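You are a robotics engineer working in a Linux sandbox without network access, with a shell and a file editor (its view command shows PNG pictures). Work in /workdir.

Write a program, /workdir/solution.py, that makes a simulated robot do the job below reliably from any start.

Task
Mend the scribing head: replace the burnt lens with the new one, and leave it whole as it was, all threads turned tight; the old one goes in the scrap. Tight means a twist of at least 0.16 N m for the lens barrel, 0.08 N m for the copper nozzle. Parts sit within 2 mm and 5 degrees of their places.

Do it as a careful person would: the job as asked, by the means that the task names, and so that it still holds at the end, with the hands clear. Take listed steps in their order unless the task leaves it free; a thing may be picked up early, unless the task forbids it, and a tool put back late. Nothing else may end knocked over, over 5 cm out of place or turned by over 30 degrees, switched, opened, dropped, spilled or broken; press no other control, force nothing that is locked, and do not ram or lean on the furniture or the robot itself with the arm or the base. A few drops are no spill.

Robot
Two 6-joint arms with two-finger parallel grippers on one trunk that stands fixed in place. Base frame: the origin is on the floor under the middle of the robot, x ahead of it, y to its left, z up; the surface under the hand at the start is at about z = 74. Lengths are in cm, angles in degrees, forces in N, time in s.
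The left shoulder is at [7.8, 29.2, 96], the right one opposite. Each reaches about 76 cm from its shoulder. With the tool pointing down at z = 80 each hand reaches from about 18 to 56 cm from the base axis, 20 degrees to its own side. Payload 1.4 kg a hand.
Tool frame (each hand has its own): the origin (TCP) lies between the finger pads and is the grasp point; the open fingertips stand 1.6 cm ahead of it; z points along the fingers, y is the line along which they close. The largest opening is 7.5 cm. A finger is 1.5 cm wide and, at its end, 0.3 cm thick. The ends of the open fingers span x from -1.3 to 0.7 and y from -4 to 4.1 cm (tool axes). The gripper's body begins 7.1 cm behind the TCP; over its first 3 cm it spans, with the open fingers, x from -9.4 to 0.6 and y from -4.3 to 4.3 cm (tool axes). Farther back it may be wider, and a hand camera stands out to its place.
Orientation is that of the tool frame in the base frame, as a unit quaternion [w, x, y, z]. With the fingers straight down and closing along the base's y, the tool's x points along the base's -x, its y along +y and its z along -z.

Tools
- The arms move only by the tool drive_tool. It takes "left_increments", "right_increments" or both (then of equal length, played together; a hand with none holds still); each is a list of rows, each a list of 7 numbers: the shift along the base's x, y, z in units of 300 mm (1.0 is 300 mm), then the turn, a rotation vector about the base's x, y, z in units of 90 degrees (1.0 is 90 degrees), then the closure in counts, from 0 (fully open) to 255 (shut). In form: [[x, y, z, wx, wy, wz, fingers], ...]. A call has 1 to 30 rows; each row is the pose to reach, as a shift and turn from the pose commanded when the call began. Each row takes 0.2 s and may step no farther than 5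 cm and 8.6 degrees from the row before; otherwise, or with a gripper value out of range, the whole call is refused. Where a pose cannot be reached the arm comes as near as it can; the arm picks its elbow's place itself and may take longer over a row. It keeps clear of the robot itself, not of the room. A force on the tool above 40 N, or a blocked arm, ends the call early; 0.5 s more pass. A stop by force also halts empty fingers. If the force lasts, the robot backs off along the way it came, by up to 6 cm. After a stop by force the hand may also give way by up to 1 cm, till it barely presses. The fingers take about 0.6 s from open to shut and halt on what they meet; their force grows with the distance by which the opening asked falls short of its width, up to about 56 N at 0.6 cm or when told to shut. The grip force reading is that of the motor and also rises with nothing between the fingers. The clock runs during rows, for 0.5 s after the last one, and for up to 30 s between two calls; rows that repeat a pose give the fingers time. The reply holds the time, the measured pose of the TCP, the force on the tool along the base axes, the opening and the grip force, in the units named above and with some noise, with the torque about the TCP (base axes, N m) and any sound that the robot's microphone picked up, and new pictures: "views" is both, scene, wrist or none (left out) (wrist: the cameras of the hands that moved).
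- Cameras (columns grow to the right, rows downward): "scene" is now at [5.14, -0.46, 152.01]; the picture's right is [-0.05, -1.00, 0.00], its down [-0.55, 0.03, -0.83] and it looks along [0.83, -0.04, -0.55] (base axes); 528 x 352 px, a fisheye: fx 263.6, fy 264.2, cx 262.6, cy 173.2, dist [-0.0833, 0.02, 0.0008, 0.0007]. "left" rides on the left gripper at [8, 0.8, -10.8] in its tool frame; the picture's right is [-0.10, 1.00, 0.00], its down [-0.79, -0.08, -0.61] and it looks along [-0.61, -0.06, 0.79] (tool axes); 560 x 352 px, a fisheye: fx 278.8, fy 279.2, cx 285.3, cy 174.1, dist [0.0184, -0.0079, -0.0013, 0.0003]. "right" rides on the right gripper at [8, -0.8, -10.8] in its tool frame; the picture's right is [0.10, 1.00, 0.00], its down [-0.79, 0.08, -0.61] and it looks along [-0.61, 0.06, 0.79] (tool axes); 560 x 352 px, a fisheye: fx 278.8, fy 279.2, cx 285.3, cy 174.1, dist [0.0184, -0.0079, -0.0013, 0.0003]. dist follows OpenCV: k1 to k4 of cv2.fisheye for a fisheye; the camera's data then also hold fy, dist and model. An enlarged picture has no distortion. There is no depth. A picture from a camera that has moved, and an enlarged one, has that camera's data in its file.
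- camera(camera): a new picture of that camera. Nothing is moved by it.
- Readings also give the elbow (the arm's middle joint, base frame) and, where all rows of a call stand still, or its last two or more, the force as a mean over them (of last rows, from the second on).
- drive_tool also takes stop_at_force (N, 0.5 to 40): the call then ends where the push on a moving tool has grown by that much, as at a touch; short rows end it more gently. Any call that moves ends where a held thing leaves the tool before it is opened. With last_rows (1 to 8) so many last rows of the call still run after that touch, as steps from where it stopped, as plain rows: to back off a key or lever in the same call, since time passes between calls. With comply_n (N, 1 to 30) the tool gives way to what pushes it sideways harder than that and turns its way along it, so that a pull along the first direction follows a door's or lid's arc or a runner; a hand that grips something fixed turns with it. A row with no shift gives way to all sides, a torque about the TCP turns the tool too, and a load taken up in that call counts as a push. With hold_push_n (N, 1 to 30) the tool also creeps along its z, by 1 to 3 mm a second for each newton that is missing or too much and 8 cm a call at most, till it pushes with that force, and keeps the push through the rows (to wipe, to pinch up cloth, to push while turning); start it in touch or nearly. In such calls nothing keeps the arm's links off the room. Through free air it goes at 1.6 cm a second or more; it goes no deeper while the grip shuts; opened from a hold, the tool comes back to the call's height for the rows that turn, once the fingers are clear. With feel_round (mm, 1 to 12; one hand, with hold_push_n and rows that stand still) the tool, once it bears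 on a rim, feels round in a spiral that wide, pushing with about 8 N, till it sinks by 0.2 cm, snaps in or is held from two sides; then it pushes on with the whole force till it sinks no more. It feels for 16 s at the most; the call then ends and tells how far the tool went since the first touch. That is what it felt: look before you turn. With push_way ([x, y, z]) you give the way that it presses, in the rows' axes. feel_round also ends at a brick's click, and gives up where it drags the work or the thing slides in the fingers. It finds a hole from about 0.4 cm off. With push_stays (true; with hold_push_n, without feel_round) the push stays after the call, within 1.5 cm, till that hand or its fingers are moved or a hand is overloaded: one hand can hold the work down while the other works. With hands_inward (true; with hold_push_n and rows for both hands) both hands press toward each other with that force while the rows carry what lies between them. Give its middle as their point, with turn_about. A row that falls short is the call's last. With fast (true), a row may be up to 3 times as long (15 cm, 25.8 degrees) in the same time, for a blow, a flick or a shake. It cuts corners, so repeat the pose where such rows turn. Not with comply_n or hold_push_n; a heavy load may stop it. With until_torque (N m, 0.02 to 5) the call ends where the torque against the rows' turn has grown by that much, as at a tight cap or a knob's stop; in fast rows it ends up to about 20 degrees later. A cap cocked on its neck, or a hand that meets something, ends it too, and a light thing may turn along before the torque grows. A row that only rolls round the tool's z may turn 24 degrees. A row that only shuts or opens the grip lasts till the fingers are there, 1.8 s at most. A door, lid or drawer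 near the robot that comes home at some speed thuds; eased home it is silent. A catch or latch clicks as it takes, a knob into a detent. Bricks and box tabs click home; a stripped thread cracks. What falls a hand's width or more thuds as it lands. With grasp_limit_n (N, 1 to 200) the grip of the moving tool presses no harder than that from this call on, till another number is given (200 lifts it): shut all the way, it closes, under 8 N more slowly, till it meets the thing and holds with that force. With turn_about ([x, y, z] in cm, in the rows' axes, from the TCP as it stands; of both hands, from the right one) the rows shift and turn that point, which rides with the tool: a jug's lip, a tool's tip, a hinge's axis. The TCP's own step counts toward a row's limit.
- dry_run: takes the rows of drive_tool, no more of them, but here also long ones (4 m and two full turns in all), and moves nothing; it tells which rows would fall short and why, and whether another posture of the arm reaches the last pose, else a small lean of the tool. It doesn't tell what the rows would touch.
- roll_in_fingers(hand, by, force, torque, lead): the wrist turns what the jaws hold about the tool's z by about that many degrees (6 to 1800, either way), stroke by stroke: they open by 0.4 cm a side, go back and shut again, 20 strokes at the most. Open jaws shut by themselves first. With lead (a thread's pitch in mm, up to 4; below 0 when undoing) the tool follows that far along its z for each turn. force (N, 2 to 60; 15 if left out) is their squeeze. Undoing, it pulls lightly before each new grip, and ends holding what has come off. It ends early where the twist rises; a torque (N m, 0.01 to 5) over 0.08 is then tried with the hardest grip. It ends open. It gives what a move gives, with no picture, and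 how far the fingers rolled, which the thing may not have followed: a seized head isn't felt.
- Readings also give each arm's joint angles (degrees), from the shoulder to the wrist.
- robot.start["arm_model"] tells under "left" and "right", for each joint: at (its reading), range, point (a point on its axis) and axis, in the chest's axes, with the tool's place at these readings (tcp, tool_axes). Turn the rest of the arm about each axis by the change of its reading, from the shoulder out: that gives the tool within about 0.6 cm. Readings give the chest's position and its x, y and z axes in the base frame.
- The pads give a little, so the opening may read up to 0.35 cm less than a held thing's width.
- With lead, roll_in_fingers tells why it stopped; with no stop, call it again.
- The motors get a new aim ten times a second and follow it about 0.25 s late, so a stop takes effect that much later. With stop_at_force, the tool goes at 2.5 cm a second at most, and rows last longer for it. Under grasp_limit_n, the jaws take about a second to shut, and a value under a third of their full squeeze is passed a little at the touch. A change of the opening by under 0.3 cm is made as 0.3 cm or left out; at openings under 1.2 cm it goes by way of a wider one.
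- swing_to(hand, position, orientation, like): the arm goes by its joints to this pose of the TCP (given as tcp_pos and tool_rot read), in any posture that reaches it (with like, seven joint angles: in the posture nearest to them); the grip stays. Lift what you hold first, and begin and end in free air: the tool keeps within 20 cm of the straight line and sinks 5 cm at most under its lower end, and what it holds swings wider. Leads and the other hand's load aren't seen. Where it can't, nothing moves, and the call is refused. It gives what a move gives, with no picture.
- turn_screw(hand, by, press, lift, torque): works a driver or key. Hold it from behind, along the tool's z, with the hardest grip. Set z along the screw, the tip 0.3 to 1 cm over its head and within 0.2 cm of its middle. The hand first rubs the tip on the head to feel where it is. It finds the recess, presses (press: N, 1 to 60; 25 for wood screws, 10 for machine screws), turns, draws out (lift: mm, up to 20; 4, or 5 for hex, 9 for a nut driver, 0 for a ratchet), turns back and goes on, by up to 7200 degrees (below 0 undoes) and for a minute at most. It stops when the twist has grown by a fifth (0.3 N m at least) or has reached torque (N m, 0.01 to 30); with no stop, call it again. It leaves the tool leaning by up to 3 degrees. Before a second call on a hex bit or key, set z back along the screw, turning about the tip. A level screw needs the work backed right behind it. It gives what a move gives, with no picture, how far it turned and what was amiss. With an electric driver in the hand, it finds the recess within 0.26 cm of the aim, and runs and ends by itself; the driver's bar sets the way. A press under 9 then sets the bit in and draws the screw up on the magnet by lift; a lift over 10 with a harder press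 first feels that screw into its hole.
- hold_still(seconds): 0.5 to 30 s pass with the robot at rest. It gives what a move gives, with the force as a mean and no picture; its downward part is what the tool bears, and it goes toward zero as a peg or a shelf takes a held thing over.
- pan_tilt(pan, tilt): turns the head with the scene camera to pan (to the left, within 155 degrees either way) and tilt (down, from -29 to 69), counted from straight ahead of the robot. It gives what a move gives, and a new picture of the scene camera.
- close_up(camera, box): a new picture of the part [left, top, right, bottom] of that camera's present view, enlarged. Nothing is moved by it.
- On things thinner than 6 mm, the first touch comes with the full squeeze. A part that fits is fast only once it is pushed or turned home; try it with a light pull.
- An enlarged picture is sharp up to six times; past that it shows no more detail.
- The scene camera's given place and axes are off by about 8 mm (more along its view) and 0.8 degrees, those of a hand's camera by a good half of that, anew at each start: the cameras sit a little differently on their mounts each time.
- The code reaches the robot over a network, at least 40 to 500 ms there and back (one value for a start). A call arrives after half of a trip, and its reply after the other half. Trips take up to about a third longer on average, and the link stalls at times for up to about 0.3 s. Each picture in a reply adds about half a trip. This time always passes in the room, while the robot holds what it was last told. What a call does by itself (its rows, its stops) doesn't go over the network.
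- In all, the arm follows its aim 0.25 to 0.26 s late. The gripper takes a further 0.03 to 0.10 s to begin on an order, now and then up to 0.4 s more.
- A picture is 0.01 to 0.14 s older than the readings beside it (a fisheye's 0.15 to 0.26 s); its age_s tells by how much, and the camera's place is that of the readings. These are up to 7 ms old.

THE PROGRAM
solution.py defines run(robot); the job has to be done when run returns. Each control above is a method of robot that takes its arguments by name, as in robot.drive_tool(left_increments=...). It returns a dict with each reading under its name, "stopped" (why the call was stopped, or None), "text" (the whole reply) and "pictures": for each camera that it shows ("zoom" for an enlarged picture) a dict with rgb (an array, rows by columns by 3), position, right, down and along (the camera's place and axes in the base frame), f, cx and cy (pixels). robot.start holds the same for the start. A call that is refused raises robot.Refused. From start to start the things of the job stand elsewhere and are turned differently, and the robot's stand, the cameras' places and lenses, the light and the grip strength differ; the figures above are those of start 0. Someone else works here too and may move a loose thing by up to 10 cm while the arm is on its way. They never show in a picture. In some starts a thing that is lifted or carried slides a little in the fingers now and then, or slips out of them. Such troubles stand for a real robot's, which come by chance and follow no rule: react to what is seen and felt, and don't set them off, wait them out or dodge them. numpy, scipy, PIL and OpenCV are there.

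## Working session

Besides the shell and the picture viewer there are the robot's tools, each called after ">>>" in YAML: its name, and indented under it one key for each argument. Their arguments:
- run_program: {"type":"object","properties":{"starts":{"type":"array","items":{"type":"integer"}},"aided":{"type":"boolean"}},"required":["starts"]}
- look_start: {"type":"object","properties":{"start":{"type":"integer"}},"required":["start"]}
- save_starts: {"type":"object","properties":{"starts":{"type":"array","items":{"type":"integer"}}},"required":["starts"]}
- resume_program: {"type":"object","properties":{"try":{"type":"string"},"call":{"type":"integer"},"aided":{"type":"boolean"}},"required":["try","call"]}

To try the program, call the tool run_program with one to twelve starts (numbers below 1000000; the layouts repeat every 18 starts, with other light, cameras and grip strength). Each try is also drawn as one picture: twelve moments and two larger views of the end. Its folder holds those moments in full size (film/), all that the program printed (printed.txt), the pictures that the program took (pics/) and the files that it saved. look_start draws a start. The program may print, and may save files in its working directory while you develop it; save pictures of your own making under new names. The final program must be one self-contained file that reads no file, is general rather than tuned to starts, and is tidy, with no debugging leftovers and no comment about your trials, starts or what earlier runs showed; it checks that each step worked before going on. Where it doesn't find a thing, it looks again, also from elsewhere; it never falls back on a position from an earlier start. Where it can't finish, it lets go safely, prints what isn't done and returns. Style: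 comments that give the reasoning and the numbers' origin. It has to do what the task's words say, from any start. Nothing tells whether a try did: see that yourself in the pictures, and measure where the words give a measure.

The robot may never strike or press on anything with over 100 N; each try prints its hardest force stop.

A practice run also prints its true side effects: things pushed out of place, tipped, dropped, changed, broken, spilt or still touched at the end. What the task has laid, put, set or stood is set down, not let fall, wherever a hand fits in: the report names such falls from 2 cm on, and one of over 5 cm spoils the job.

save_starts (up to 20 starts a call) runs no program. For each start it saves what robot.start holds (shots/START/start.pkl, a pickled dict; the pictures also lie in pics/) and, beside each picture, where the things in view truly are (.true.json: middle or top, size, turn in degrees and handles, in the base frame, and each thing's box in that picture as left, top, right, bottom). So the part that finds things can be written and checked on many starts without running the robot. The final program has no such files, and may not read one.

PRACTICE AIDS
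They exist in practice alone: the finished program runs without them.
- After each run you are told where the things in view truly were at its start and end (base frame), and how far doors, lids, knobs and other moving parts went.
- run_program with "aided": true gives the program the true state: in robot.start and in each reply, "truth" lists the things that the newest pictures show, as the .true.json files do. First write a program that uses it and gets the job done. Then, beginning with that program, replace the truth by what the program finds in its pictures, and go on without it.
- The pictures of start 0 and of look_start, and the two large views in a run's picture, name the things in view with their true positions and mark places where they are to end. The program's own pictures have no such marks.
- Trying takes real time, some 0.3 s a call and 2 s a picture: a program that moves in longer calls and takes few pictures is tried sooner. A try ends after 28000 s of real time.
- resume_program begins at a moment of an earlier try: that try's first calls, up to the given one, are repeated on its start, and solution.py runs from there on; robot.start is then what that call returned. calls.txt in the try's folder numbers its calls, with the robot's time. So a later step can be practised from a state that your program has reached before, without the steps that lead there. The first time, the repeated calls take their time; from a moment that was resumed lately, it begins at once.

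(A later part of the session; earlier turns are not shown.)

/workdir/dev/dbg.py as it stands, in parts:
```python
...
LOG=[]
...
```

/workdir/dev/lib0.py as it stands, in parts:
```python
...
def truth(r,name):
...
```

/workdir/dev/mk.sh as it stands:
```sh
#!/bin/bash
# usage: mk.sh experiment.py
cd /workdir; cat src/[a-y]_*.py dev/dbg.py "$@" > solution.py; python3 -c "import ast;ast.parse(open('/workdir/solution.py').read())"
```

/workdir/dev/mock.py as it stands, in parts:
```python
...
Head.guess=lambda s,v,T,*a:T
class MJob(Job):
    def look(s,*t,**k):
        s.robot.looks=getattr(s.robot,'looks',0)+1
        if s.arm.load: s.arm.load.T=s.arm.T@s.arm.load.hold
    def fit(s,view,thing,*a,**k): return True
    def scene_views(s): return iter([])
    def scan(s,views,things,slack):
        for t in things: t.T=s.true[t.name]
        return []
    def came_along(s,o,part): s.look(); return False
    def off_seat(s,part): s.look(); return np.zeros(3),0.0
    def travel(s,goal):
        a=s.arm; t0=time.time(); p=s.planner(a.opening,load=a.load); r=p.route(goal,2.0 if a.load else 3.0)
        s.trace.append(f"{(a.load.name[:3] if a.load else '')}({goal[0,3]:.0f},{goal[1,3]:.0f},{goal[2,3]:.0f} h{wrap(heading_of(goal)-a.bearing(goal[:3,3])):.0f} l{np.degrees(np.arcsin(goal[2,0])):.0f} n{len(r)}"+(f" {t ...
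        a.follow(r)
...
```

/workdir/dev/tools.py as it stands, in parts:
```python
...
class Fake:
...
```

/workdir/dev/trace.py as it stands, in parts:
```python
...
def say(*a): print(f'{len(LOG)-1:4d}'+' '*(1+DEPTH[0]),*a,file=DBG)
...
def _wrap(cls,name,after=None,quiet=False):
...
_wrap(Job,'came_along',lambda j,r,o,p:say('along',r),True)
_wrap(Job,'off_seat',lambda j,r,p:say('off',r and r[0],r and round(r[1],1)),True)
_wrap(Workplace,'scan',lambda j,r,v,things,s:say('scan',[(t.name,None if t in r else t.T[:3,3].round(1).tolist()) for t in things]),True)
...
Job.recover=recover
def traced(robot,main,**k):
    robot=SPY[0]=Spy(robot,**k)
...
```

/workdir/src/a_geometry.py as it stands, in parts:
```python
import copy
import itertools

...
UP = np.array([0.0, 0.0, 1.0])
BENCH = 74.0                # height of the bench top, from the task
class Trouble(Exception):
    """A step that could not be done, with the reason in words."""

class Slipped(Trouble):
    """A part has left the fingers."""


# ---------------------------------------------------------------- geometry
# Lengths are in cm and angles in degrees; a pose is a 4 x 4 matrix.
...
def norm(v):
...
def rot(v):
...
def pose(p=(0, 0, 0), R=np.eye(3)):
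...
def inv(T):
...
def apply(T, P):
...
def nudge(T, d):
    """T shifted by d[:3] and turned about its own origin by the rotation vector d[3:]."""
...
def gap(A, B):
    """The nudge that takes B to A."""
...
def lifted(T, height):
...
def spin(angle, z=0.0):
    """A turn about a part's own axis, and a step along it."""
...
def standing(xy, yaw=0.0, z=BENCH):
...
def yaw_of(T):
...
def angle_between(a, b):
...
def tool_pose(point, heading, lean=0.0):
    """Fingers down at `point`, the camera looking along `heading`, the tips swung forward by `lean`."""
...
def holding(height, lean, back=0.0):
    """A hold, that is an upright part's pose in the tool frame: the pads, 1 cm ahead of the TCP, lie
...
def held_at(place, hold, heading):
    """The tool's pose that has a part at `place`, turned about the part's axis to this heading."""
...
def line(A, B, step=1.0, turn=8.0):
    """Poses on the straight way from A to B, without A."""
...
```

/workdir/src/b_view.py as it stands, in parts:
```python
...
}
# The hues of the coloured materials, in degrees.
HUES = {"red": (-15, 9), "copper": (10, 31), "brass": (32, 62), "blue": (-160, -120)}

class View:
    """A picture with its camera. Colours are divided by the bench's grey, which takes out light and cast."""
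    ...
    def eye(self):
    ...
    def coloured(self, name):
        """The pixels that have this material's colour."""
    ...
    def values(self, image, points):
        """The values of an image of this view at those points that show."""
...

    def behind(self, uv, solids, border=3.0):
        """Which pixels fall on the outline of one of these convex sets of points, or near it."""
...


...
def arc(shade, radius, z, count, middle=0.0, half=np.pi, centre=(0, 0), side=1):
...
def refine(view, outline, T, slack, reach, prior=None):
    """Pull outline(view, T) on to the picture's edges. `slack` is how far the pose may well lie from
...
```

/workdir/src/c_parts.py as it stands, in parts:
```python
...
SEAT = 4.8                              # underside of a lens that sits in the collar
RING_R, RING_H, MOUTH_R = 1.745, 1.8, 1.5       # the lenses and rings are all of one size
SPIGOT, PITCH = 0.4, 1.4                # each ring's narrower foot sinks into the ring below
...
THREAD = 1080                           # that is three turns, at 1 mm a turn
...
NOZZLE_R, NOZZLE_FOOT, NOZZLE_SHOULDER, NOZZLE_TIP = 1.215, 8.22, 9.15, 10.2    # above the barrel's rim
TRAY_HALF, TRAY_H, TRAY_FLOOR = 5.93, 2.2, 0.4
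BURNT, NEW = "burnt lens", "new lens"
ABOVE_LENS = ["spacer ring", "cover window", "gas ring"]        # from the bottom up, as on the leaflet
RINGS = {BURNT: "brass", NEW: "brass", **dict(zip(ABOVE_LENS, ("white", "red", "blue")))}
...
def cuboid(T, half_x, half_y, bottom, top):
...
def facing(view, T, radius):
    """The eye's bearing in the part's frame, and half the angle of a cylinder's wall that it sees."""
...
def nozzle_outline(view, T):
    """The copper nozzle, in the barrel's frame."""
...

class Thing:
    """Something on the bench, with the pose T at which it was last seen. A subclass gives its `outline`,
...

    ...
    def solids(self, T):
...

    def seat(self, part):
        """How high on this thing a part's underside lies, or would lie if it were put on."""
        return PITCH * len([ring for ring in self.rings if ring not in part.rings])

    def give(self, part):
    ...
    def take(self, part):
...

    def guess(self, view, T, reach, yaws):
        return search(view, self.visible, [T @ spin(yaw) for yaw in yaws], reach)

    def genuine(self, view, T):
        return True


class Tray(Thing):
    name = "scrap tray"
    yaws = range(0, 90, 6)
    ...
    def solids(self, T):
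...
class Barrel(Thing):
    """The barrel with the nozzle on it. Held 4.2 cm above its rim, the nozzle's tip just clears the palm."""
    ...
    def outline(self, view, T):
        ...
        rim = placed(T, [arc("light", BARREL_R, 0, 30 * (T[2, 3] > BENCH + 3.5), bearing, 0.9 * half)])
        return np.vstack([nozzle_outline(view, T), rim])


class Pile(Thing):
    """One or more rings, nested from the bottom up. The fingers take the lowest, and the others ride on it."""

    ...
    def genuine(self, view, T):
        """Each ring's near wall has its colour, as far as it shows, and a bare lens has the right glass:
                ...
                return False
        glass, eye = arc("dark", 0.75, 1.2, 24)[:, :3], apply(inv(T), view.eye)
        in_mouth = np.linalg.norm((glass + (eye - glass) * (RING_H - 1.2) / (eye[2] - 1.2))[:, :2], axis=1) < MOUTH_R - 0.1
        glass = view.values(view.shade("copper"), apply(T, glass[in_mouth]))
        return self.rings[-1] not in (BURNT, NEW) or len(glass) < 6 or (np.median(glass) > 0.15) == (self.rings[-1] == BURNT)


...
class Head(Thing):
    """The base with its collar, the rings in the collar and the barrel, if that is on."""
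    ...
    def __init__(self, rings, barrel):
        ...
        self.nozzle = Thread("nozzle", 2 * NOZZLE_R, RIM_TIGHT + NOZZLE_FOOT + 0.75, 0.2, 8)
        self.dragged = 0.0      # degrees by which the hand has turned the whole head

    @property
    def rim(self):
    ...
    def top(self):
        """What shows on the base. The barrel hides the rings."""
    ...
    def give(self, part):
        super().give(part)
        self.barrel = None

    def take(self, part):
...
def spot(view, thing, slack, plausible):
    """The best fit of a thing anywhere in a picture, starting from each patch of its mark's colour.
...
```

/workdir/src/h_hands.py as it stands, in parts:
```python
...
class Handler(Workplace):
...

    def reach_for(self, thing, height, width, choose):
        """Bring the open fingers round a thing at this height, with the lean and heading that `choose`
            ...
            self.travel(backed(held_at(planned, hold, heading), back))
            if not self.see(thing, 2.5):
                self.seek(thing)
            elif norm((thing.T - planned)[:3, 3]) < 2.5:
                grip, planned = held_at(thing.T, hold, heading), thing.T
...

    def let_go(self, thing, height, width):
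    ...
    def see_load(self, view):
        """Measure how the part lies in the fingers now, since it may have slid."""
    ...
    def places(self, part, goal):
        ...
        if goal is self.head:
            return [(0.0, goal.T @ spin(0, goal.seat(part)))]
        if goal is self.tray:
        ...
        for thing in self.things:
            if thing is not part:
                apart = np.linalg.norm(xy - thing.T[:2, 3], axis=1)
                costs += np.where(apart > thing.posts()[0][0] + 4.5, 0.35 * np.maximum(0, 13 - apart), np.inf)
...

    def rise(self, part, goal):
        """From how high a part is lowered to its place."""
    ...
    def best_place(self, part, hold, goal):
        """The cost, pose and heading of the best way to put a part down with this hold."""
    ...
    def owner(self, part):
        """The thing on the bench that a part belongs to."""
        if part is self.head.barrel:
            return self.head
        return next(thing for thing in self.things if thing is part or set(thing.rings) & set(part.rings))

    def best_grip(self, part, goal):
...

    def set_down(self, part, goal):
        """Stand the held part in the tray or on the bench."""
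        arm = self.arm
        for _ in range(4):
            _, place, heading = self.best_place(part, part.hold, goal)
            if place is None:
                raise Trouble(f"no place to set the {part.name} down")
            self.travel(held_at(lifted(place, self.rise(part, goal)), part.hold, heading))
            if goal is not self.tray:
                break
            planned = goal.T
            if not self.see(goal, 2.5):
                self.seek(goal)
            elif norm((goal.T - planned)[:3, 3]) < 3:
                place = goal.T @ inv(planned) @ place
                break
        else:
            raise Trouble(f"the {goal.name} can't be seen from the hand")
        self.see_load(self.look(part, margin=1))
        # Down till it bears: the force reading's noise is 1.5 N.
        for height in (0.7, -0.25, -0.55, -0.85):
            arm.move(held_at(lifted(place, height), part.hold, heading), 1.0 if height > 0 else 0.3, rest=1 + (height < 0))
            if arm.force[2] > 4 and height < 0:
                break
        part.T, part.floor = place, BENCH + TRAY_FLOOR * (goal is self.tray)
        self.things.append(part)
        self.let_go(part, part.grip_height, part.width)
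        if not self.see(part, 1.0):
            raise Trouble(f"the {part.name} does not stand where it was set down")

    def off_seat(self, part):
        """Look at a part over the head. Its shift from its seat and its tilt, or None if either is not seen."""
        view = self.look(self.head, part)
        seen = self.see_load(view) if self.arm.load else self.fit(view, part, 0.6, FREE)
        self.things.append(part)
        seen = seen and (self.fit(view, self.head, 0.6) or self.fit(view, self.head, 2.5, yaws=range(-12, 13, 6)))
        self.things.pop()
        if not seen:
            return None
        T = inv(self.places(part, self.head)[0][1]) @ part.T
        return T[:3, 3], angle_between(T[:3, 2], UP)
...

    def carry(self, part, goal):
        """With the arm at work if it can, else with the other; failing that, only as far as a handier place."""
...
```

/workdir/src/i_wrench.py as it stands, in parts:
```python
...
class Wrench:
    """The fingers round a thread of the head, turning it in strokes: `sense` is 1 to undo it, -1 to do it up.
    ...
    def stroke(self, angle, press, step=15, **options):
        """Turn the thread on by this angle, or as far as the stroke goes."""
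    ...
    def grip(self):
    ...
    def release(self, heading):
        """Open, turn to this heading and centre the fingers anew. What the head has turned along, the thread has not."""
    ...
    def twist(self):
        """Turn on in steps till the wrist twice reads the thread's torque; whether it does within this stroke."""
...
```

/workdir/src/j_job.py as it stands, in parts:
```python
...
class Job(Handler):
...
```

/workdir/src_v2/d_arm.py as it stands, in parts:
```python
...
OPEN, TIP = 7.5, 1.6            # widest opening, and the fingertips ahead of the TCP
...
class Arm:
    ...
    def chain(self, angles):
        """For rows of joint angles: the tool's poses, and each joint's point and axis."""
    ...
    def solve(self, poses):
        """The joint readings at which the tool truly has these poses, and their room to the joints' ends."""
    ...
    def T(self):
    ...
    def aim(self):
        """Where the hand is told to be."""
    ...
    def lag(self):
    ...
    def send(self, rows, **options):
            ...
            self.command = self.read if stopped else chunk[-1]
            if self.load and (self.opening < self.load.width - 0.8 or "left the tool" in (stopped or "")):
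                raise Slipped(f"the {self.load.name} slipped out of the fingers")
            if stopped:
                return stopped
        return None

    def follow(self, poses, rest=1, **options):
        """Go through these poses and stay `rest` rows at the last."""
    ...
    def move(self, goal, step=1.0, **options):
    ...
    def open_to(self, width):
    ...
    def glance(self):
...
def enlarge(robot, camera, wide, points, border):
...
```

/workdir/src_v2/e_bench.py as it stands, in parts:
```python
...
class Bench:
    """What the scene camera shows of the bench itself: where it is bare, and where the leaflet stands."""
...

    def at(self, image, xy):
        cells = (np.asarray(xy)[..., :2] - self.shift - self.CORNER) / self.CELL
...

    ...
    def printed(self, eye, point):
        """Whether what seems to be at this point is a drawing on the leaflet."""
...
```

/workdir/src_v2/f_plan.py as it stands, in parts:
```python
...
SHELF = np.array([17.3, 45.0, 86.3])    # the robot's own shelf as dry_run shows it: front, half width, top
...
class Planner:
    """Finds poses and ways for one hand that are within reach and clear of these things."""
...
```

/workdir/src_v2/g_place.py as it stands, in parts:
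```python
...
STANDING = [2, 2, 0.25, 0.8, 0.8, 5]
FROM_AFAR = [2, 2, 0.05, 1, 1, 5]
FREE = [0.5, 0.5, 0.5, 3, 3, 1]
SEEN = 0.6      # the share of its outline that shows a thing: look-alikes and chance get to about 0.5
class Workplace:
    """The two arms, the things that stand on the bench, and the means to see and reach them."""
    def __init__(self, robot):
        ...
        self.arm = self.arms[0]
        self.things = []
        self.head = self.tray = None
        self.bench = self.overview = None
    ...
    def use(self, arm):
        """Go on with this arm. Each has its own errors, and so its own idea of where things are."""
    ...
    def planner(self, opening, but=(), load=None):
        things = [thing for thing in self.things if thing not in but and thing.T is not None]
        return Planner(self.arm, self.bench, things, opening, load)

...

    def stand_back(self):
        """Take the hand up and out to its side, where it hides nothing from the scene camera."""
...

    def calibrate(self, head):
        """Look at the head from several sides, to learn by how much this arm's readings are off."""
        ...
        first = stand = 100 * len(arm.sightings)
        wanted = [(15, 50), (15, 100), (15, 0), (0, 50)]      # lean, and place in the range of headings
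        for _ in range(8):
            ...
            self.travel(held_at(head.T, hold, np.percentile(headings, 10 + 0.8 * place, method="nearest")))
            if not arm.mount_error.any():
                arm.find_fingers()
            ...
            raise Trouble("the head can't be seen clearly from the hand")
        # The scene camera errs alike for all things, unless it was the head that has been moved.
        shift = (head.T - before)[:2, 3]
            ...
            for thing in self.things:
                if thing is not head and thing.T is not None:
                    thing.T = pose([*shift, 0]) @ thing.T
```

```bash
cd /workdir; sed -i 's/"brass": (32, 62)/"brass": (18, 62)/; s/# The hues of the coloured materials, in degrees./# The hues of the coloured materials, in degrees. Brass has 40, but 21 where it mirrors the red tray./' src/b_view.py
sed -i 's/or len(glass) < 6 or/or len(glass) < 12 or/' src/c_parts.py
cat > dev/reg_survey.py <<'E'
from tools import *
import time
ds=[d for d in sorted(glob.glob('/workdir/runs/0*_start*')) if int(d.split('/')[-1][:3])>=14 and glob.glob(d+'/log.pkl')]
for d in ds[int(sys.argv[1])::2]:
    L=pickle.load(open(d+'/log.pkl','rb')); t={}
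    k=[i for i,x in enumerate(L) if x[0]=='pan_tilt']
    if not k: continue
    k=k[0]; pics=[]
    for x in L[k+1:]:
        if x[0]!='close_up': break
        pics.append(x[2]['pictures']['zoom'])
    for x in L[:k+5]:
        for q in x[2].get('truth',[]) or []: t[q['name']]=q
    if 'lens' not in t: continue
    j=Job(Fake(L[0][2])); t0=time.time()
    def views():
        for p in pics:
            v=View(p); v.covers=[cuboid(pose([SHELF[0]-6,0,0]),5,SHELF[1],SHELF[2]-1,SHELF[2]-1)]; yield v
    m=j.scan(views(),[j.head],FROM_AFAR); j.bench=Bench(View(L[k][2]['pictures']['scene']),j.head)
    m+=j.scan(views(),j.things[1:],FROM_AFAR)
    e=[None if x.T is None else round(norm(x.T[:2,3]-t[n]['centre'][:2]),1) for x,n in zip(j.things,('scribing head','scrap tray','lens'))]
    if m or max(e)>2.5: print(d[-12:],e,[x.name for x in m])
    else: print('.',end='',flush=True)
E
cd dev; export OMP_NUM_THREADS=1; time (python3 reg_survey.py 0 & python3 reg_survey.py 1; wait)
```

```text
.../014_start31 [1.2, 1.3, None] ['new lens']
../014_start34 [0.3, None, 0.3] ['scrap tray']
......................
real	0m39.762s
user	1m15.060s
sys	0m2.004s
```

```bash
cd /workdir; cat > dev/t9.py <<'E'
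from tools import *
R={}
for d in sorted(glob.glob('/workdir/runs/01[789]_*')):
    L=pickle.load(open(d+'/log.pkl','rb')); F=pickle.load(open(d+'/fits.pkl','rb')); o=[]
    for f in F:
        if f[2]<0.7: continue
        T=f[5]
        if isinstance(f[8],tuple): rings,barrel=f[8]
        else:
            names=f[8] if f[1]=='head' else [f[1]]
            barrel='barrel' in names; rings=[r for n in names for r in (ABOVE_LENS if n.startswith('pile') else [n] if n in RINGS else [])]
        if barrel or not rings: continue
        if f[1]=='head': T=T@spin(0,SEAT)
        v=View(list(L[f[0]][2]['pictures'].values())[0]); v.T=f[3]; v.covers=f[7]
        b,_=facing(v,T,RING_R); wall=np.vstack([arc("dark", RING_R, z, 9, b, 0.7)[:, :3] for z in (0.8, 1.1, 1.4)])
        for l,r in enumerate(rings):
            c=v.values(v.coloured(RINGS[r]),apply(T@spin(0,PITCH*l),wall))
            if len(c)>5: R.setdefault(RINGS[r],[]).append((round(float(c.mean()),2),d[-11:],f[0]))
        if not Pile(rings).genuine(v,T): print('NOT',d[-11:],f[0],f[1],rings)
for k,x in R.items(): print(k,len(x),sorted(x)[:6])
E
cd dev; OMP_NUM_THREADS=1 python3 t9.py
```

```text
brass 278 [(1.0, '/017_start2', 83), (1.0, '/017_start2', 85), (1.0, '/017_start2', 89), (1.0, '/017_start2', 100), (1.0, '/017_start2', 102), (1.0, '/017_start2', 107)]
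white 185 [(1.0, '/017_start2', 83), (1.0, '/017_start2', 85), (1.0, '/017_start2', 89), (1.0, '/017_start2', 92), (1.0, '/017_start2', 97), (1.0, '/017_start2', 139)]
red 185 [(1.0, '/017_start2', 83), (1.0, '/017_start2', 85), (1.0, '/017_start2', 89), (1.0, '/017_start2', 92), (1.0, '/017_start2', 97), (1.0, '/017_start2', 139)]
blue 169 [(1.0, '/017_start2', 83), (1.0, '/017_start2', 85), (1.0, '/017_start2', 89), (1.0, '/017_start2', 92), (1.0, '/017_start2', 97), (1.0, '/017_start2', 139)]
```

```bash
cd /workdir; python3 - <<'E'
def sub(path, old, new, count=1):
    s=open(path).read(); assert old in s, (path, old[:60]); open(path,'w').write(s.replace(old,new,count))
def between(path, a, b, new):
    s=open(path).read(); i=s.index(a); j=s.index(b,i) if b else len(s); open(path,'w').write(s[:i]+new+s[j:])

sub('src/a_geometry.py','''class Slipped(Trouble):
    """A part has left the fingers."""


''','')
sub('src/a_geometry.py','import copy\n','import contextlib\nimport copy\n')
sub('src/b_view.py','''    def behind(self, uv, solids''','''    def covered(self, solids):
        """The same view with more covers."""
        view = copy.copy(self)
        view.covers = self.covers + [solid for solid in solids if apply(inv(self.T), solid)[:, 2].min() > 1]
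        return view

    def behind(self, uv, solids''')

# parts
sub('src/c_parts.py','''    def seat(self, part):
        """How high on this thing''','''    def holds(self, part):
        return part is self or bool(set(self.rings) & set(part.rings))

    def seat(self, part):
        """How high on this thing''')
sub('src/c_parts.py','''    def genuine(self, view, T):
        return True
''','''    def genuine(self, view, T):
        """Whether the colours at a pose that suits the outline are this thing's."""
        return True
''')
sub('src/c_parts.py','''class Thing:''','''def wall_is(view, T, colour, radius, bottom, top):
    """Whether a cylinder's near wall has this colour, as far as it shows."""
    bearing, _ = facing(view, T, radius)
    wall = np.vstack([arc("dark", radius, z, 9, bearing, 0.7)[:, :3] for z in np.linspace(bottom, top, 7)[2:5]])
    coloured = view.values(view.coloured(colour), apply(T, wall))
    return len(coloured) < 6 or coloured.mean() > 0.5


class Thing:''')
between('src/c_parts.py','''    def genuine(self, view, T):
        """Each ring's near wall''','''        glass, eye = arc''','''    def genuine(self, view, T):
        """The burnt glass is scorched orange from 0.5 to 1 cm off its middle; the new one is pale blue."""
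        if not all(wall_is(view, T @ spin(0, PITCH * level), RINGS[ring], RING_R, SPIGOT, RING_H)
                   for level, ring in enumerate(self.rings)):
            return False
''')
sub('src/c_parts.py','''        return np.vstack([nozzle_outline(view, T), rim])
''','''        return np.vstack([nozzle_outline(view, T), rim])

    def genuine(self, view, T):
        return wall_is(view, T, "copper", NOZZLE_R, NOZZLE_FOOT, NOZZLE_SHOULDER)
''')
sub('src/c_parts.py','''        self.dragged = 0.0      # degrees by which the hand has turned the whole head
''','''        self.dragged = 0.0      # degrees by which the hand has turned the whole head
        self.askew = False      # whether its topmost part has to come off and go on anew
''')
sub('src/c_parts.py','''    def seat(self, part):
        return self.rim if''','''    def holds(self, part):
        return part is self.barrel or super().holds(part)

    def place(self, part):
        return self.T @ spin(0, self.seat(part))

    def seat(self, part):
        return self.rim if''')
sub('src/c_parts.py','''        super().give(part)
        self.barrel = None
''','''        super().give(part)
        self.barrel, self.askew = None, False
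''')
sub('src/c_parts.py','''    def guess(self, view, T, reach, yaws):
        """A camera''','''    def genuine(self, view, T):
        return not self.top or self.top.genuine(view, T @ spin(0, self.seat(self.top)))

    def guess(self, view, T, reach, yaws):
        """A camera''')

# arm
between('src/d_arm.py','''            if self.load and (self.opening''','''            if stopped:
                return stopped''','''            load = self.load
            if load and self.opening < load.width - 0.8:
                self.load = None
                raise Trouble(f"the {load.name} slipped out of the fingers")
            if load and "left the tool" in (stopped or ""):
                raise Trouble(f"some of the {load.name} slipped out of the fingers")
''')

# bench
sub('src/e_bench.py','''    def at(self, image, xy):''','''    def occupy(self, xy):
        """Something has turned up here."""
        cells = np.moveaxis(np.indices(self.SHAPE), 0, -1) * self.CELL + self.CORNER
        self.room = np.minimum(self.room, np.linalg.norm(cells + self.shift - xy, axis=-1) - 5)

    def at(self, image, xy):''')

# workplace
between('src/g_place.py','''    def stand_back(self):''','''    def calibrate(''','''    def withdraw(self):
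        """Open the fingers and take them straight up, over the height of the whole head."""
        arm = self.arm
        arm.open_to(min(OPEN, max(arm.opening, Barrel.width) + 1.2))
        way = line(arm.aim, lifted(arm.aim, max(0, BENCH + 17.5 - arm.aim[2, 3])))
        way = list(itertools.compress(way, np.minimum.accumulate(arm.solve(way)[1]) > 0.5))
        if way:
            arm.follow(way)

    def stand_back(self, inward=0):
        """Take the hand up and out to its side, where it hides nothing from the scene camera."""
        arm = self.arm
        side = np.sign(arm.shoulder[1])
        goal = tool_pose([*(arm.shoulder + 24 * rot(UP * 20 * side)[:, 0])[:2], 101], (20 - inward) * side)
        if self.bench:
            self.travel(goal)
        else:
            arm.move(goal, 4)

    def face(self, head, lean=15, side=0.5):
        """Bring the camera before the head. `side`, from 0 to 1, chooses among the headings within reach."""
        for hold in (holding(17, lean, 7), holding(15, lean + 12, 9), holding(13, lean + 24, 11)):
            headings, costs = self.planner(OPEN).costs(head.T, hold)
            if (costs < 3).any():
                heading = np.percentile(headings[costs < 3], 10 + 80 * side, method="nearest")
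                return self.travel(held_at(head.T, hold, heading))
        raise Trouble("the head is out of reach")

    # -- looking

    def look(self, *things, margin=0.3):
        """An enlarged picture of these things from the hand."""
        if self.arm.load:
            self.arm.load.T = self.arm.T @ self.arm.load.hold
        points = np.vstack([solid for thing in things for solid in thing.solids(thing.T)])
        return self.arm.look(np.vstack([points + margin * step for step in (*np.eye(3), *-np.eye(3))]))

    def shaded(self, view, thing):
        """The view with all that stands before this thing as covers."""
        def distance(thing):
            return norm(apply(thing.T, UP * thing.height) - view.eye)

        others = [other for other in (*self.things, self.arm.load) if other and other is not self.tray
                  and not other.holds(thing) and distance(other) < distance(thing)]
        return view.covered([solid for other in others for solid in other.solids(other.T)])

    def fit(self, view, thing, reach, slack=STANDING, yaws=(0,)):
        """Fit a thing within `reach` of its pose, and keep the new pose if it is there."""
        view = self.shaded(view, thing)
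        guess = thing.guess(view, thing.T, reach, yaws)
        prior = thing.T if slack is FREE else standing(guess[:2, 3], yaw_of(guess), thing.floor)
        fit = refine(view, thing.visible, guess, slack, 0.3, prior)
        there = fit.share > SEEN and thing.genuine(view, fit.T)
        if there:
            thing.T = fit.T
        return there

    def see(self, thing, reach):
        yaws = (0, -6, 6, -12, 12) if len(thing.yaws) > 1 else (0,)
        return self.fit(self.look(thing, margin=reach), thing, reach, yaws=yaws)

    def scan(self, views, things, near=None):
        """Seek these things all over these views, and list those that are found among the bench's things.
        Of piles that have a ring in common, the first to be found counts. Whether none is left to be found."""
        def plausible(point):
            others = [other for other in self.things if other is not thing and other is not self.tray]
            return ((near is None or norm((point - near)[:2]) < 35)
                    and all(norm((point - other.T[:3, 3])[:2]) > 2.5 for other in others)
                    and not (self.bench and self.bench.printed(view.eye, point)))

        wanted = list(things)
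        for view in views:
            for thing in things:
                if thing in wanted:
                    fit = spot(view, thing, STANDING if view.eye[2] < BENCH + 55 else FROM_AFAR, plausible)
                    if fit.share > thing.sure:
                        thing.T, thing.floor = fit.T, BENCH
                        self.things += [thing] * (thing not in self.things)
                        wanted = [other for other in wanted if not thing.holds(other)]
            if not wanted:
                return True
        return False

    def scene_views(self):
        """Enlarged, overlapping pictures of the bench from the scene camera, the middle ones first."""
        for y in (-21, 21, -60, 60):
            view = enlarge(self.robot, "scene", self.overview, cuboid(standing((46, y)), 28, 32, 0, 0), 0)
            view.T = pose([*self.bench.shift, 0]) @ view.T if self.bench else view.T
            view.covers = [cuboid(pose([SHELF[0] - 6, 0, 0]), 5, SHELF[1], SHELF[2] - 1, SHELF[2] - 1)]
            yield view

    def all_views(self, near):
        """From where the hand is; from the scene camera; and, unless the hand is carrying something, from
        up to three sides of this point and of each known thing."""
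        yield self.arm.glance()
        if not self.arm.load:
            self.stand_back()
        yield from self.scene_views()
        if self.arm.load:
            return
        hold = holding(17, 5, 8)
        for point in [near] * (near is not None) + [thing.T[:3, 3] for thing in self.things]:
            headings, costs = self.planner(self.arm.opening).costs(standing(point), hold)
            headings = headings[np.isfinite(costs)]
            for heading in np.unique(np.percentile(headings, [10, 50, 90], method="nearest")) if len(headings) else ():
                self.travel(held_at(standing(point), hold, heading))
                yield self.arm.glance()

    def seek(self, thing):
        """The head or the tray is not where it was."""
        if not self.scan(self.all_views(thing.T[:3, 3]), [thing], thing.T[:3, 3]):
            raise Trouble(f"the {thing.name} is nowhere to be seen")

''')
between('src/g_place.py','''        wanted = [(15, 50)''','''            if not arm.mount_error''','''        wanted = [(15, 0.5), (15, 1), (15, 0), (0, 0.5)]        # lean and side
        for _ in range(8):
            self.face(head, *wanted[0])
''')
sub('src/g_place.py','''        things = [thing for thing in self.things if thing not in but and thing.T is not None]
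        return Planner(self.arm, self.bench, things, opening, load)''','''        return Planner(self.arm, self.bench, [thing for thing in self.things if thing not in but], opening, load)''')
sub('src/g_place.py',"if thing is not head and thing.T is not None:","if thing is not head:")
sub('src/g_place.py',"        self.things = []\n","        self.things = []        # those on the bench whose place is known\n")

# hands
sub('src/h_hands.py','''            if not self.see(thing, 2.5):
                self.seek(thing)
            elif norm((thing.T - planned)[:3, 3]) < 2.5:''','''            self.expect(thing, 2.5)
            if norm((thing.T - planned)[:3, 3]) < 2.5:''')
sub('src/h_hands.py','''    def reach_for(self''','''    def expect(self, thing, reach):
        """Look at a thing, and count it as lost if it is not there."""
        if not self.see(thing, reach):
            if thing is not self.head:
                self.things.remove(thing)
            raise Trouble(f"the {thing.name} is not where or as it was")

    def reach_for(self''')
sub('src/h_hands.py','''            return [(0.0, goal.T @ spin(0, goal.seat(part)))]''','''            return [(0.0, goal.place(part))]''')
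sub('src/h_hands.py','''        if part is self.head.barrel:
            return self.head
        return next(thing for thing in self.things if thing is part or set(thing.rings) & set(part.rings))
''','''        return next(thing for thing in self.things if thing.holds(part))
''')
sub('src/h_hands.py','''            if thing is not part:
                apart''','''            if thing is self.head or not thing.holds(part) or thing.seat(part) > 0:
                apart''')
between('src/h_hands.py','''    def set_down(''','''    def carry(''','''    def set_down(self, part, goal):
        """Stand the held part in the tray or on the bench."""
        arm = self.arm
        for _ in range(4):
            _, place, heading = self.best_place(part, part.hold, goal)
            if place is None:
                raise Trouble(f"there is no place to set the {part.name} down")
            self.travel(held_at(lifted(place, self.rise(part, goal)), part.hold, heading))
            view = self.look(part, margin=2.5)
            self.see_load(view)
            if goal is self.tray:
                planned = goal.T
                if not self.see(goal, 2.5):
                    self.seek(goal)
                elif norm((goal.T - planned)[:3, 3]) < 3:
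                    place = goal.T @ inv(planned) @ place
                    break
            else:
                # Since the bench was mapped, something may have been moved to this very place.
                ground = apply(place, np.vstack([arc("dark", radius, 0.4, 16)[:, :3] for radius in (1, 2, 3)]))
                view = view.covered(part.solids(part.T))
                if sum(view.values(view.coloured(colour), ground).sum() for colour in HUES) < 5:
                    break
                self.bench.occupy(place[:2, 3])
        else:
            raise Trouble(f"no free place for the {part.name} is to be seen")
        # Down till it bears: the force reading's noise is 1.5 N.
        for height in (0.7, -0.25, -0.55, -0.85):
            arm.move(held_at(lifted(place, height), part.hold, heading), 1.0 if height > 0 else 0.3, rest=1 + (height < 0))
            if arm.force[2] > 4 and height < 0:
                break
        part.T, part.floor = place, BENCH + TRAY_FLOOR * (goal is self.tray)
        self.things.append(part)
        self.let_go(part, part.grip_height, part.width)
        self.expect(part, 1.0)

    def see_head(self, view):
        return self.fit(view, self.head, 0.6) or self.fit(view, self.head, 2.5, yaws=range(-12, 13, 6))

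    def off_seat(self, part):
        """Look at the held part over the head. Its shift from its seat, or None if either is not seen."""
        view = self.look(self.head, part)
        return (part.T - self.head.place(part))[:3, 3] if self.see_load(view) and self.see_head(view) else None

    def check_head(self, view):
        """Whether the head carries just what it is thought to. Notes whether the topmost part is askew."""
        head = self.head
        if not self.see_head(view):
            return False
        if head.top:
            # The base alone tells where the part belongs.
            self.fit(view.covered(head.top.solids(head.place(head.top))), head, 0.3)
            part = head.barrel or Pile(head.rings[-1:])
            part.T = head.place(part)
            if not self.fit(view, part, 0.6, FREE):
                return False
            shift = (part.T - head.place(part))[:3, 3]
            head.askew = max(norm(shift[:2]), abs(shift[2])) > 0.25 or angle_between(part.T[:3, 2], UP) > 4
            return norm(shift) < 0.8
        return True

    def put_on(self, part):
        """Put the held part on the head: line it up just above by sight, lower it, and see that it sits."""
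        arm, head = self.arm, self.head

        def above(height):
            return held_at(lifted(head.place(part), height), part.hold, heading)

        for _ in range(4):
            _, place, heading = self.best_place(part, part.hold, head)
            if place is None:
                raise Trouble("the head is out of reach")
            self.travel(above(self.rise(part, head)))
            if self.off_seat(part) is None:
                self.seek(head)
            elif norm((head.place(part) - place)[:3, 3]) < 3:
                break
        else:
            raise Trouble(f"the {part.name} and the head can't be seen together")
        for _ in range(4):
            arm.move(above(part.depth + 0.3), 0.6)
            for _ in range(4):
                off = self.off_seat(part)
                if off is None or norm(off[:2]) < 0.1:
                    break
                arm.move(nudge(arm.aim, 0.7 * gap(above(part.depth + 0.3), arm.T)))
            start, drop = arm.aim, arm.T[2, 3] - above(0)[2, 3]
            for height in np.arange(part.depth - 0.7, 0.5, -2.2):
                arm.move(lifted(start, height - drop), 0.5)
                if arm.lag[2] > 0.4:
                    break
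            else:
                arm.move(lifted(start, -0.2 - drop), 0.2, rest=2)
                off = self.off_seat(part)
                if off is not None and off[2] < 0.17 and norm(off[:2]) < 0.25:
                    break
            arm.move(start, 0.5)
        else:
            raise Trouble(f"the {part.name} won't go on to its seat")
        head.take(part)
        self.let_go(part, part.grip_height, part.width)
        if not self.check_head(self.look(head)) or head.askew:
            raise Trouble(f"the {part.name} does not seem to sit right")

''')
E
cat > src/j_job.py <<'E'
# ---------------------------------------------------------------- the job

class Job(Handler):
    """Each step is chosen from where the parts are known to be. So after any trouble it is enough to
    empty the hand and see anew where they are."""

    WHOLE = [NEW, *ABOVE_LENS]

    def __init__(self, robot):
        super().__init__(robot)
        self.barrel = Barrel()
        self.head, self.tray = Head([BURNT, *ABOVE_LENS], self.barrel), Tray()
        self.unsure = False     # whether the head has to be inspected
        self.mishap = None      # where the hand was at the last trouble

    # -- knowing where things are

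    def survey(self):
        """Find the head and map the bench round it, then the other things, and learn the nearer arm's errors."""
        def side_views():
            for arm in self.arms:
                self.arm = arm
                self.stand_back(inward=65)
                view = arm.glance()
                self.stand_back()
                yield view

        for arm in self.arms:
            self.arm = arm
            self.stand_back()
        self.overview = View(self.robot.pan_tilt(pan=0, tilt=62)["pictures"]["scene"])
        first, second = itertools.tee(self.scene_views())
        if not self.scan(itertools.chain(first, side_views()), [self.head]):
            raise Trouble("the head is nowhere to be seen")
        self.bench = Bench(self.overview, self.head)
        self.scan(second, self.missing())
        self.arm = min(self.arms, key=lambda arm: arm.distance(self.head.T[:3, 3]))

    def missing(self):
        """The things whose place is not known. Rings come as all the piles that they might form, the tallest first."""
        piles = {(lens, *ABOVE_LENS)[low:high] for lens in (BURNT, NEW) for low, high in itertools.combinations(range(5), 2)}
        things = [self.tray, self.barrel, *map(Pile, sorted(piles, key=lambda rings: (-len(rings), rings)))]
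        return [thing for thing in things if not any(known.holds(thing) for known in self.things)]

    def find_missing(self):
        if not self.scan(self.all_views(self.mishap), self.missing(), self.mishap):
            raise Trouble(f"the {self.missing()[-1].name} is nowhere to be seen")

    def inspect(self):
        """See what is on the head: a part that was lost may have landed there, or one may have been knocked off."""
        head = self.head
        rings, barrel = head.rings, head.barrel
        lost = [thing.rings for thing in self.missing() if thing.rings and (thing.rings[0] in ABOVE_LENS) == bool(rings)]
        states = [(rings, self.barrel)] * (self.barrel not in self.things)
        states += [(rings + more, None) for more in lost] + [(rings[:count], None) for count in range(len(rings), -1, -1)]
        for side in (0.5, 0.2, 0.8):
            head.barrel = self.barrel       # the picture has to hold the tallest that the head may be
            self.face(head, side=side)
            view = self.look(head, margin=1.5)
            for head.rings, head.barrel in states:
                if self.check_head(view):
                    self.unsure = False
                    return
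            head.rings, head.barrel = rings, barrel
            self.seek(head)
        raise Trouble("the head can't be seen clearly")

    # -- the threads

    def wrench(self, thread, sense):
        self.use(min(self.arms, key=lambda arm: arm.distance(self.head.T[:3, 3]) - 6 * (arm is self.arm)))
        return Wrench(self, thread, sense)

    def unscrew(self):
        """Breaking the thread loose takes 0.25 N m, turning it on 0.05. It is turned 70 degrees beyond its end."""
        thread = self.head.thread
        wrench = self.wrench(thread, 1)
        for strokes in range(20):
            wrench.grip()
            if not strokes:
                wrench.stroke(30, 18, 5)
            wrench.stroke(THREAD + 70 - thread.undone, 11)
            last = thread.undone > THREAD + 50
            wrench.release(wrench.middle if last else wrench.ends[0])
            if last and thread.undone > THREAD + 30:
                return wrench.leave()
        raise Trouble("the barrel does not come loose")

    def tighten(self, thread):
        """Run a thread down by count, and feel for its seat over the last 50 degrees."""
        head, wrench = self.head, self.wrench(thread, -1)
        for _ in range(20):
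            wrench.grip()
            if thread.undone > 51:
                wrench.stroke(thread.undone - 50, 11, until_torque=0.35)
            tight = wrench.room > 1 and wrench.twist()
            wrench.release(wrench.middle if tight else wrench.ends[0])
            if tight and thread.undone > 200:
                # That far from home, the barrel has jammed: it has to come off and go on anew.
                head.askew = True
                return wrench.leave()
            if tight and abs(head.dragged) > 12:
                # The whole head is turned back as it stood, with its weight off the bench, and tried again.
                wrench.grip()
                wrench.stroke(head.dragged, -3, 5)
                wrench.release(wrench.middle)
            elif tight:
                thread.tight = True
                return wrench.leave()
            elif thread.undone < -720:
                break
        raise Trouble(f"the {thread.name} does not come tight")

    # -- the order of work

    def scrapped(self):
        return self.tray in self.things and any(
            BURNT in thing.rings and np.abs(apply(inv(self.tray.T), thing.T[:3, 3])[:2]).max() < TRAY_HALF - 1
            for thing in self.things)

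    def undone(self):
        head = self.head
        return [words for words, done in (
            ("the new lens is not in the head", NEW in head.rings),
            ("the head is not whole", head.rings == self.WHOLE and head.barrel and not head.askew),
            ("the threads are not tight", head.thread.tight and head.nozzle.tight),
            ("the burnt lens has not been seen in the scrap", self.scrapped())) if not done]

    def step(self):
        """Do the next thing that is to be done."""
        arm, head = self.arm, self.head
        right = next((level for level, ring in enumerate(head.rings) if ring != self.WHOLE[level]), len(head.rings))
        if not self.bench:
            self.survey()
        elif arm.load:
            self.set_down(arm.load, arm)
        elif not arm.sightings:
            self.calibrate(head)
        elif self.unsure:
            self.withdraw()
            self.inspect()
        elif self.missing():
            self.find_missing()
        elif head.barrel and (head.askew or right < len(self.WHOLE)):
            head.thread.tight = False
            if head.thread.undone < THREAD:
                self.unscrew()
            else:
                self.unsure = head.askew
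                self.carry(self.barrel, arm)
        elif head.askew:
            self.unsure = True
            self.carry(Pile(head.rings[-1:]), arm)
        elif right < len(head.rings):
            # The rings are lifted off the burnt lens only on the bench. There it slides aside if they
            # rub on it, while in the collar it would be tipped out.
            self.carry(Pile(head.rings[right:]), arm)
        elif right < len(self.WHOLE):
            rings = self.owner(Pile([self.WHOLE[right]])).rings
            self.carry(Pile(rings[rings.index(self.WHOLE[right]):]), head)
        elif not head.barrel:
            head.thread.undone = THREAD
            self.carry(self.barrel, head)
        elif not (head.thread.tight and head.nozzle.tight):
            self.tighten(head.nozzle if head.thread.tight else head.thread)
        else:
            self.carry(Pile([BURNT]), self.tray)

    def leave(self):
        """Set down what may still be held, at worst right where the hand is, and take the hand away."""
        arm, troubles = self.arm, (Trouble, self.robot.Refused)
        with contextlib.suppress(*troubles):
            if arm.load:
                self.set_down(arm.load, arm)
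        with contextlib.suppress(*troubles):
            if arm.load:
                arm.move(lifted(arm.aim, BENCH - 0.5 - (arm.T @ arm.load.hold)[2, 3]), 0.4, stop_at_force=10)
        for act in (self.withdraw, self.stand_back):
            with contextlib.suppress(*troubles):
                act()

    def work(self):
        # Without trouble the job takes a dozen steps.
        troubles = 0
        for _ in range(80):
            if not self.undone() or troubles == 12:
                break
            try:
                self.step()
            except (Trouble, self.robot.Refused) as trouble:
                print(f"Trouble: {trouble}.")
                troubles += 1
                self.unsure, self.mishap = True, self.arm.T[:3, 3]
        self.leave()
        print("Not finished: " + "; ".join(self.undone()) + "." if self.undone() else "The head is mended.")


E
cat > src/z_run.py <<'E'
def run(robot):
    Job(robot).work()
E
python3 - <<'E'
def sub(path, old, new, count=1):
    s=open(path).read(); assert old in s, (path, old[:60]); open(path,'w').write(s.replace(old,new,count))
def between(path, a, b, new):
    s=open(path).read(); i=s.index(a); j=s.index(b,i) if b else len(s); open(path,'w').write(s[:i]+new+s[j:])
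between('/workdir/dev/trace.py',"_wrap(Job,'off_seat'","def traced",'''_wrap(Job,'off_seat',lambda j,r,p:say('off',r),True)
_wrap(Job,'check_head',lambda j,r,v:say('check',r,[x[:3] for x in j.head.rings],bool(j.head.barrel),'askew',j.head.askew),True)
_wrap(Workplace,'scan',lambda j,r,v,things,*a:say('scan',r,[(t.name,len(t.rings),t.T[:3,3].round(1).tolist()) for t in things if t in j.things]),True)
for _n in 'survey calibrate seek pick set_down put_on unscrew tighten inspect find_missing leave'.split():
    if hasattr(Job,_n): _wrap(Job,_n,None if _n in('seek','calibrate','pick') else _truth)
''')
sub('/workdir/dev/mock.py',"""    def scan(s,views,things,slack):
        for t in things: t.T=s.true[t.name]
        return []""","""    def scan(s,views,things,near=None):
        for t in things: t.T=s.true[t.name]; s.things.append(t)
        return True
    def check_head(s,v): return True""")
sub('/workdir/dev/mock.py',"return np.zeros(3),0.0","return np.zeros(3)")
sub('/workdir/dev/mock.py',"        if s.arm.load: s.arm.load.T=s.arm.T@s.arm.load.hold\n","        if s.arm.load: s.arm.load.T=s.arm.T@s.arm.load.hold\n        return NoView()\n")
sub('/workdir/dev/mock.py',"class MJob(Job):","class NoView:\n    def covered(s,x): return s\n    def coloured(s,x): return 0\n    def values(s,*x): return np.zeros(1)\nclass MJob(Job):")
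sub('/workdir/dev/reg_survey.py',"""    m=j.scan(views(),[j.head],FROM_AFAR); j.bench=Bench(View(L[k][2]['pictures']['scene']),j.head)
    m+=j.scan(views(),j.things[1:],FROM_AFAR)
    e=[None if x.T is None else round(norm(x.T[:2,3]-t[n]['centre'][:2]),1) for x,n in zip(j.things,('scribing head','scrap tray','lens'))]
""","""    j.scan(views(),[j.head]); j.bench=Bench(View(L[k][2]['pictures']['scene']),j.head)
    j.scan(views(),j.missing()); m=j.missing()
    e=[round(norm(x.T[:2,3]-t[{'head':'scribing head','new lens':'lens'}.get(x.name,x.name)]['centre'][:2]),1) for x in j.things]
""")
E
cd dev; export OMP_NUM_THREADS=1; (python3 mock.py q 0 9 4 & python3 mock.py q 8 13 16; wait) 2>&1 | cut -c1-300;  (python3 reg_survey.py 0 & python3 reg_survey.py 1; wait) 2>&1 | tail
```

```text
Not finished: the new lens is not in the head; the head is not whole; the threads are not tight; the burnt lens has not been seen in the scrap.
8 right ok 40s rows 3299 calls 320 looks 316 
Not finished: the new lens is not in the head; the head is not whole; the threads are not tight; the burnt lens has not been seen in the scrap.
0 left ok 41s rows 3000 calls 320 looks 316 
Not finished: the new lens is not in the head; the head is not whole; the threads are not tight; the burnt lens has not been seen in the scrap.
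9 right ok 32s rows 3302 calls 320 looks 316 
Not finished: the new lens is not in the head; the head is not whole; the threads are not tight; the burnt lens has not been seen in the scrap.
13 left ok 33s rows 2983 calls 320 looks 316 
Not finished: the new lens is not in the head; the head is not whole; the threads are not tight; the burnt lens has not been seen in the scrap.
16 right ok 35s rows 3849 calls 320 looks 316 
Not finished: the new lens is not in the head; the head is not whole; the threads are not tight; the burnt lens has not been seen in the scrap.
4 right ok 113s rows 4844 calls 320 looks 316 
.../014_start31 [1.2, 1.3] ['new lens']
../014_start34 [0.3, 0.3] ['scrap tray']
......................
```

```bash
cd /workdir; python3 - <<'E'
def sub(path, old, new, count=1):
    s=open(path).read(); assert old in s, (path, old[:60]); open(path,'w').write(s.replace(old,new,count))
sub('src/j_job.py',"        elif not arm.sightings:\n","        elif arm is not self.calibrated:\n")
sub('src/g_place.py',"        self.things = []   ","        self.calibrated = None  # the arm by whose idea the things' places are given\n        self.things = []   ")
sub('src/g_place.py',"""        # The scene camera errs alike""","""        self.calibrated = arm
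        # The scene camera errs alike""")
E
cd dev; export OMP_NUM_THREADS=1; (python3 mock.py q 0 9 4 & python3 mock.py q 8 13 16; wait) 2>&1 | cut -c1-300
cat > t9.py <<'E'
from tools import *
R=[]
for d in sorted(glob.glob('/workdir/runs/01[789]_*')):
    L=pickle.load(open(d+'/log.pkl','rb')); F=pickle.load(open(d+'/fits.pkl','rb'))
    for f in F:
        if f[2]<0.6: continue
        T=f[5]; on=f[8][1] if isinstance(f[8],tuple) else 'barrel' in f[8]
        if f[1]=='head' and on: T=T@spin(0,f[9])
        elif f[1]!='barrel': continue
        v=View(list(L[f[0]][2]['pictures'].values())[0]); v.T=f[3]; v.covers=f[7]
        b,_=facing(v,T,NOZZLE_R); wall=np.vstack([arc("dark", NOZZLE_R, z, 9, b, 0.7)[:, :3] for z in np.linspace(NOZZLE_FOOT,NOZZLE_SHOULDER,7)[2:5]])
        c=v.values(v.coloured('copper'),apply(T,wall)); R.append((round(float(c.mean()),2) if len(c)>5 else 2,len(c),d[-11:],f[0]))
print(len(R),sorted(R)[:6],sum(r[0]==2 for r in R))
E
python3 t9.py
```

```text
The head is mended.
0 left ok 20s rows 902 calls 135 looks 58 
The head is mended.
8 right ok 24s rows 977 calls 132 looks 57 
The head is mended.
13 left ok 15s rows 908 calls 135 looks 58 
The head is mended.
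9 right ok 22s rows 1001 calls 141 looks 61 
The head is mended.
16 right ok 16s rows 933 calls 129 looks 56 
The head is mended.
4 right ok 20s rows 978 calls 129 looks 56 
423 [(1.0, 27, '/017_start2', 16), (1.0, 27, '/017_start2', 18), (1.0, 27, '/017_start2', 27), (1.0, 27, '/017_start2', 33), (1.0, 27, '/017_start2', 39), (1.0, 27, '/017_start2', 46)] 0
```

```bash
cd /workdir; cat > dev/r2.py <<'E'
# drops parts on purpose, to practise recovery
def run(robot):
    rng=np.random.default_rng(int(abs(robot.start['left_joint angles'][0]*1000+robot.start['left_contact_force'][0]*10))+SEED)
    done=set(); first=FIRST[rng.integers(len(FIRST))]; order=[]
    _travel=Workplace.travel
    def travel(self,goal):
        arm=self.arm; key=arm.load and (arm.load.name,len(self.head.rings),NEW in self.head.rings)
        if key and key not in order: order.append(key)
        if not key or key in done or order.index(key)<first or len(done)>=MAXDROP: return _travel(self,goal)
        done.add(key); spy=SPY[0]; real=spy._r
        class R:
            def __getattr__(s,n): return getattr(real,n)
            def drive_tool(s,**k):
                spy._r=real; nm=arm.side+'_increments'; rows=[list(r) for r in k[nm]]; n=int(rng.integers(0,len(rows)-1))
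                rows=(rows+rows[-1:]*6)[:n+3]; w=int(255*(1-(arm.load.width+0.45)/OPEN))
                for r in rows[n:]: r[6]=w
                rows+=[rows[-1][:6]+[w]]*2+[rows[-1][:6]+[255]]*4
                k[nm]=rows[:30]; r=real.drive_tool(**k); r['stopped']='the held thing left the tool'
                print('DROP',len(LOG),key[0],'row',n,'of',len(k[nm]),'from',(arm.command[2,3]+30*rows[n][2]-arm.T[2,3]+(arm.T@arm.load.hold)[2,3]-BENCH).round(1))
                return r
        spy._r=R(); before=arm.load
        try: return _travel(self,goal)
        except Trouble:
            spy.truth.clear(); spy.close_up(camera='scene',box=[150,60,380,220]); arm.glance()
            print('   ','; '.join(f"{n[:8]} z{t['centre'][2]} t{t['tilt']}" for n,t in spy.truth.items() if 'centre' in t and any(w in n for w in('lens','ring','window')) and 'coaster' not in n)); raise
    Workplace.travel=travel
    _find=Job.find_missing
    def find(self):
        try: _find(self)
        except Trouble as e: raise RuntimeError(str(e))
    Job.find_missing=find
    traced(robot,lambda robot:Job(robot).work())
E
(echo "SEED=0; FIRST=[0,1,1,2,3]; MAXDROP=5"; cat dev/r2.py) > /tmp/r.py; dev/mk.sh dev/trace.py /tmp/r.py
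```

```text
(no output)
```

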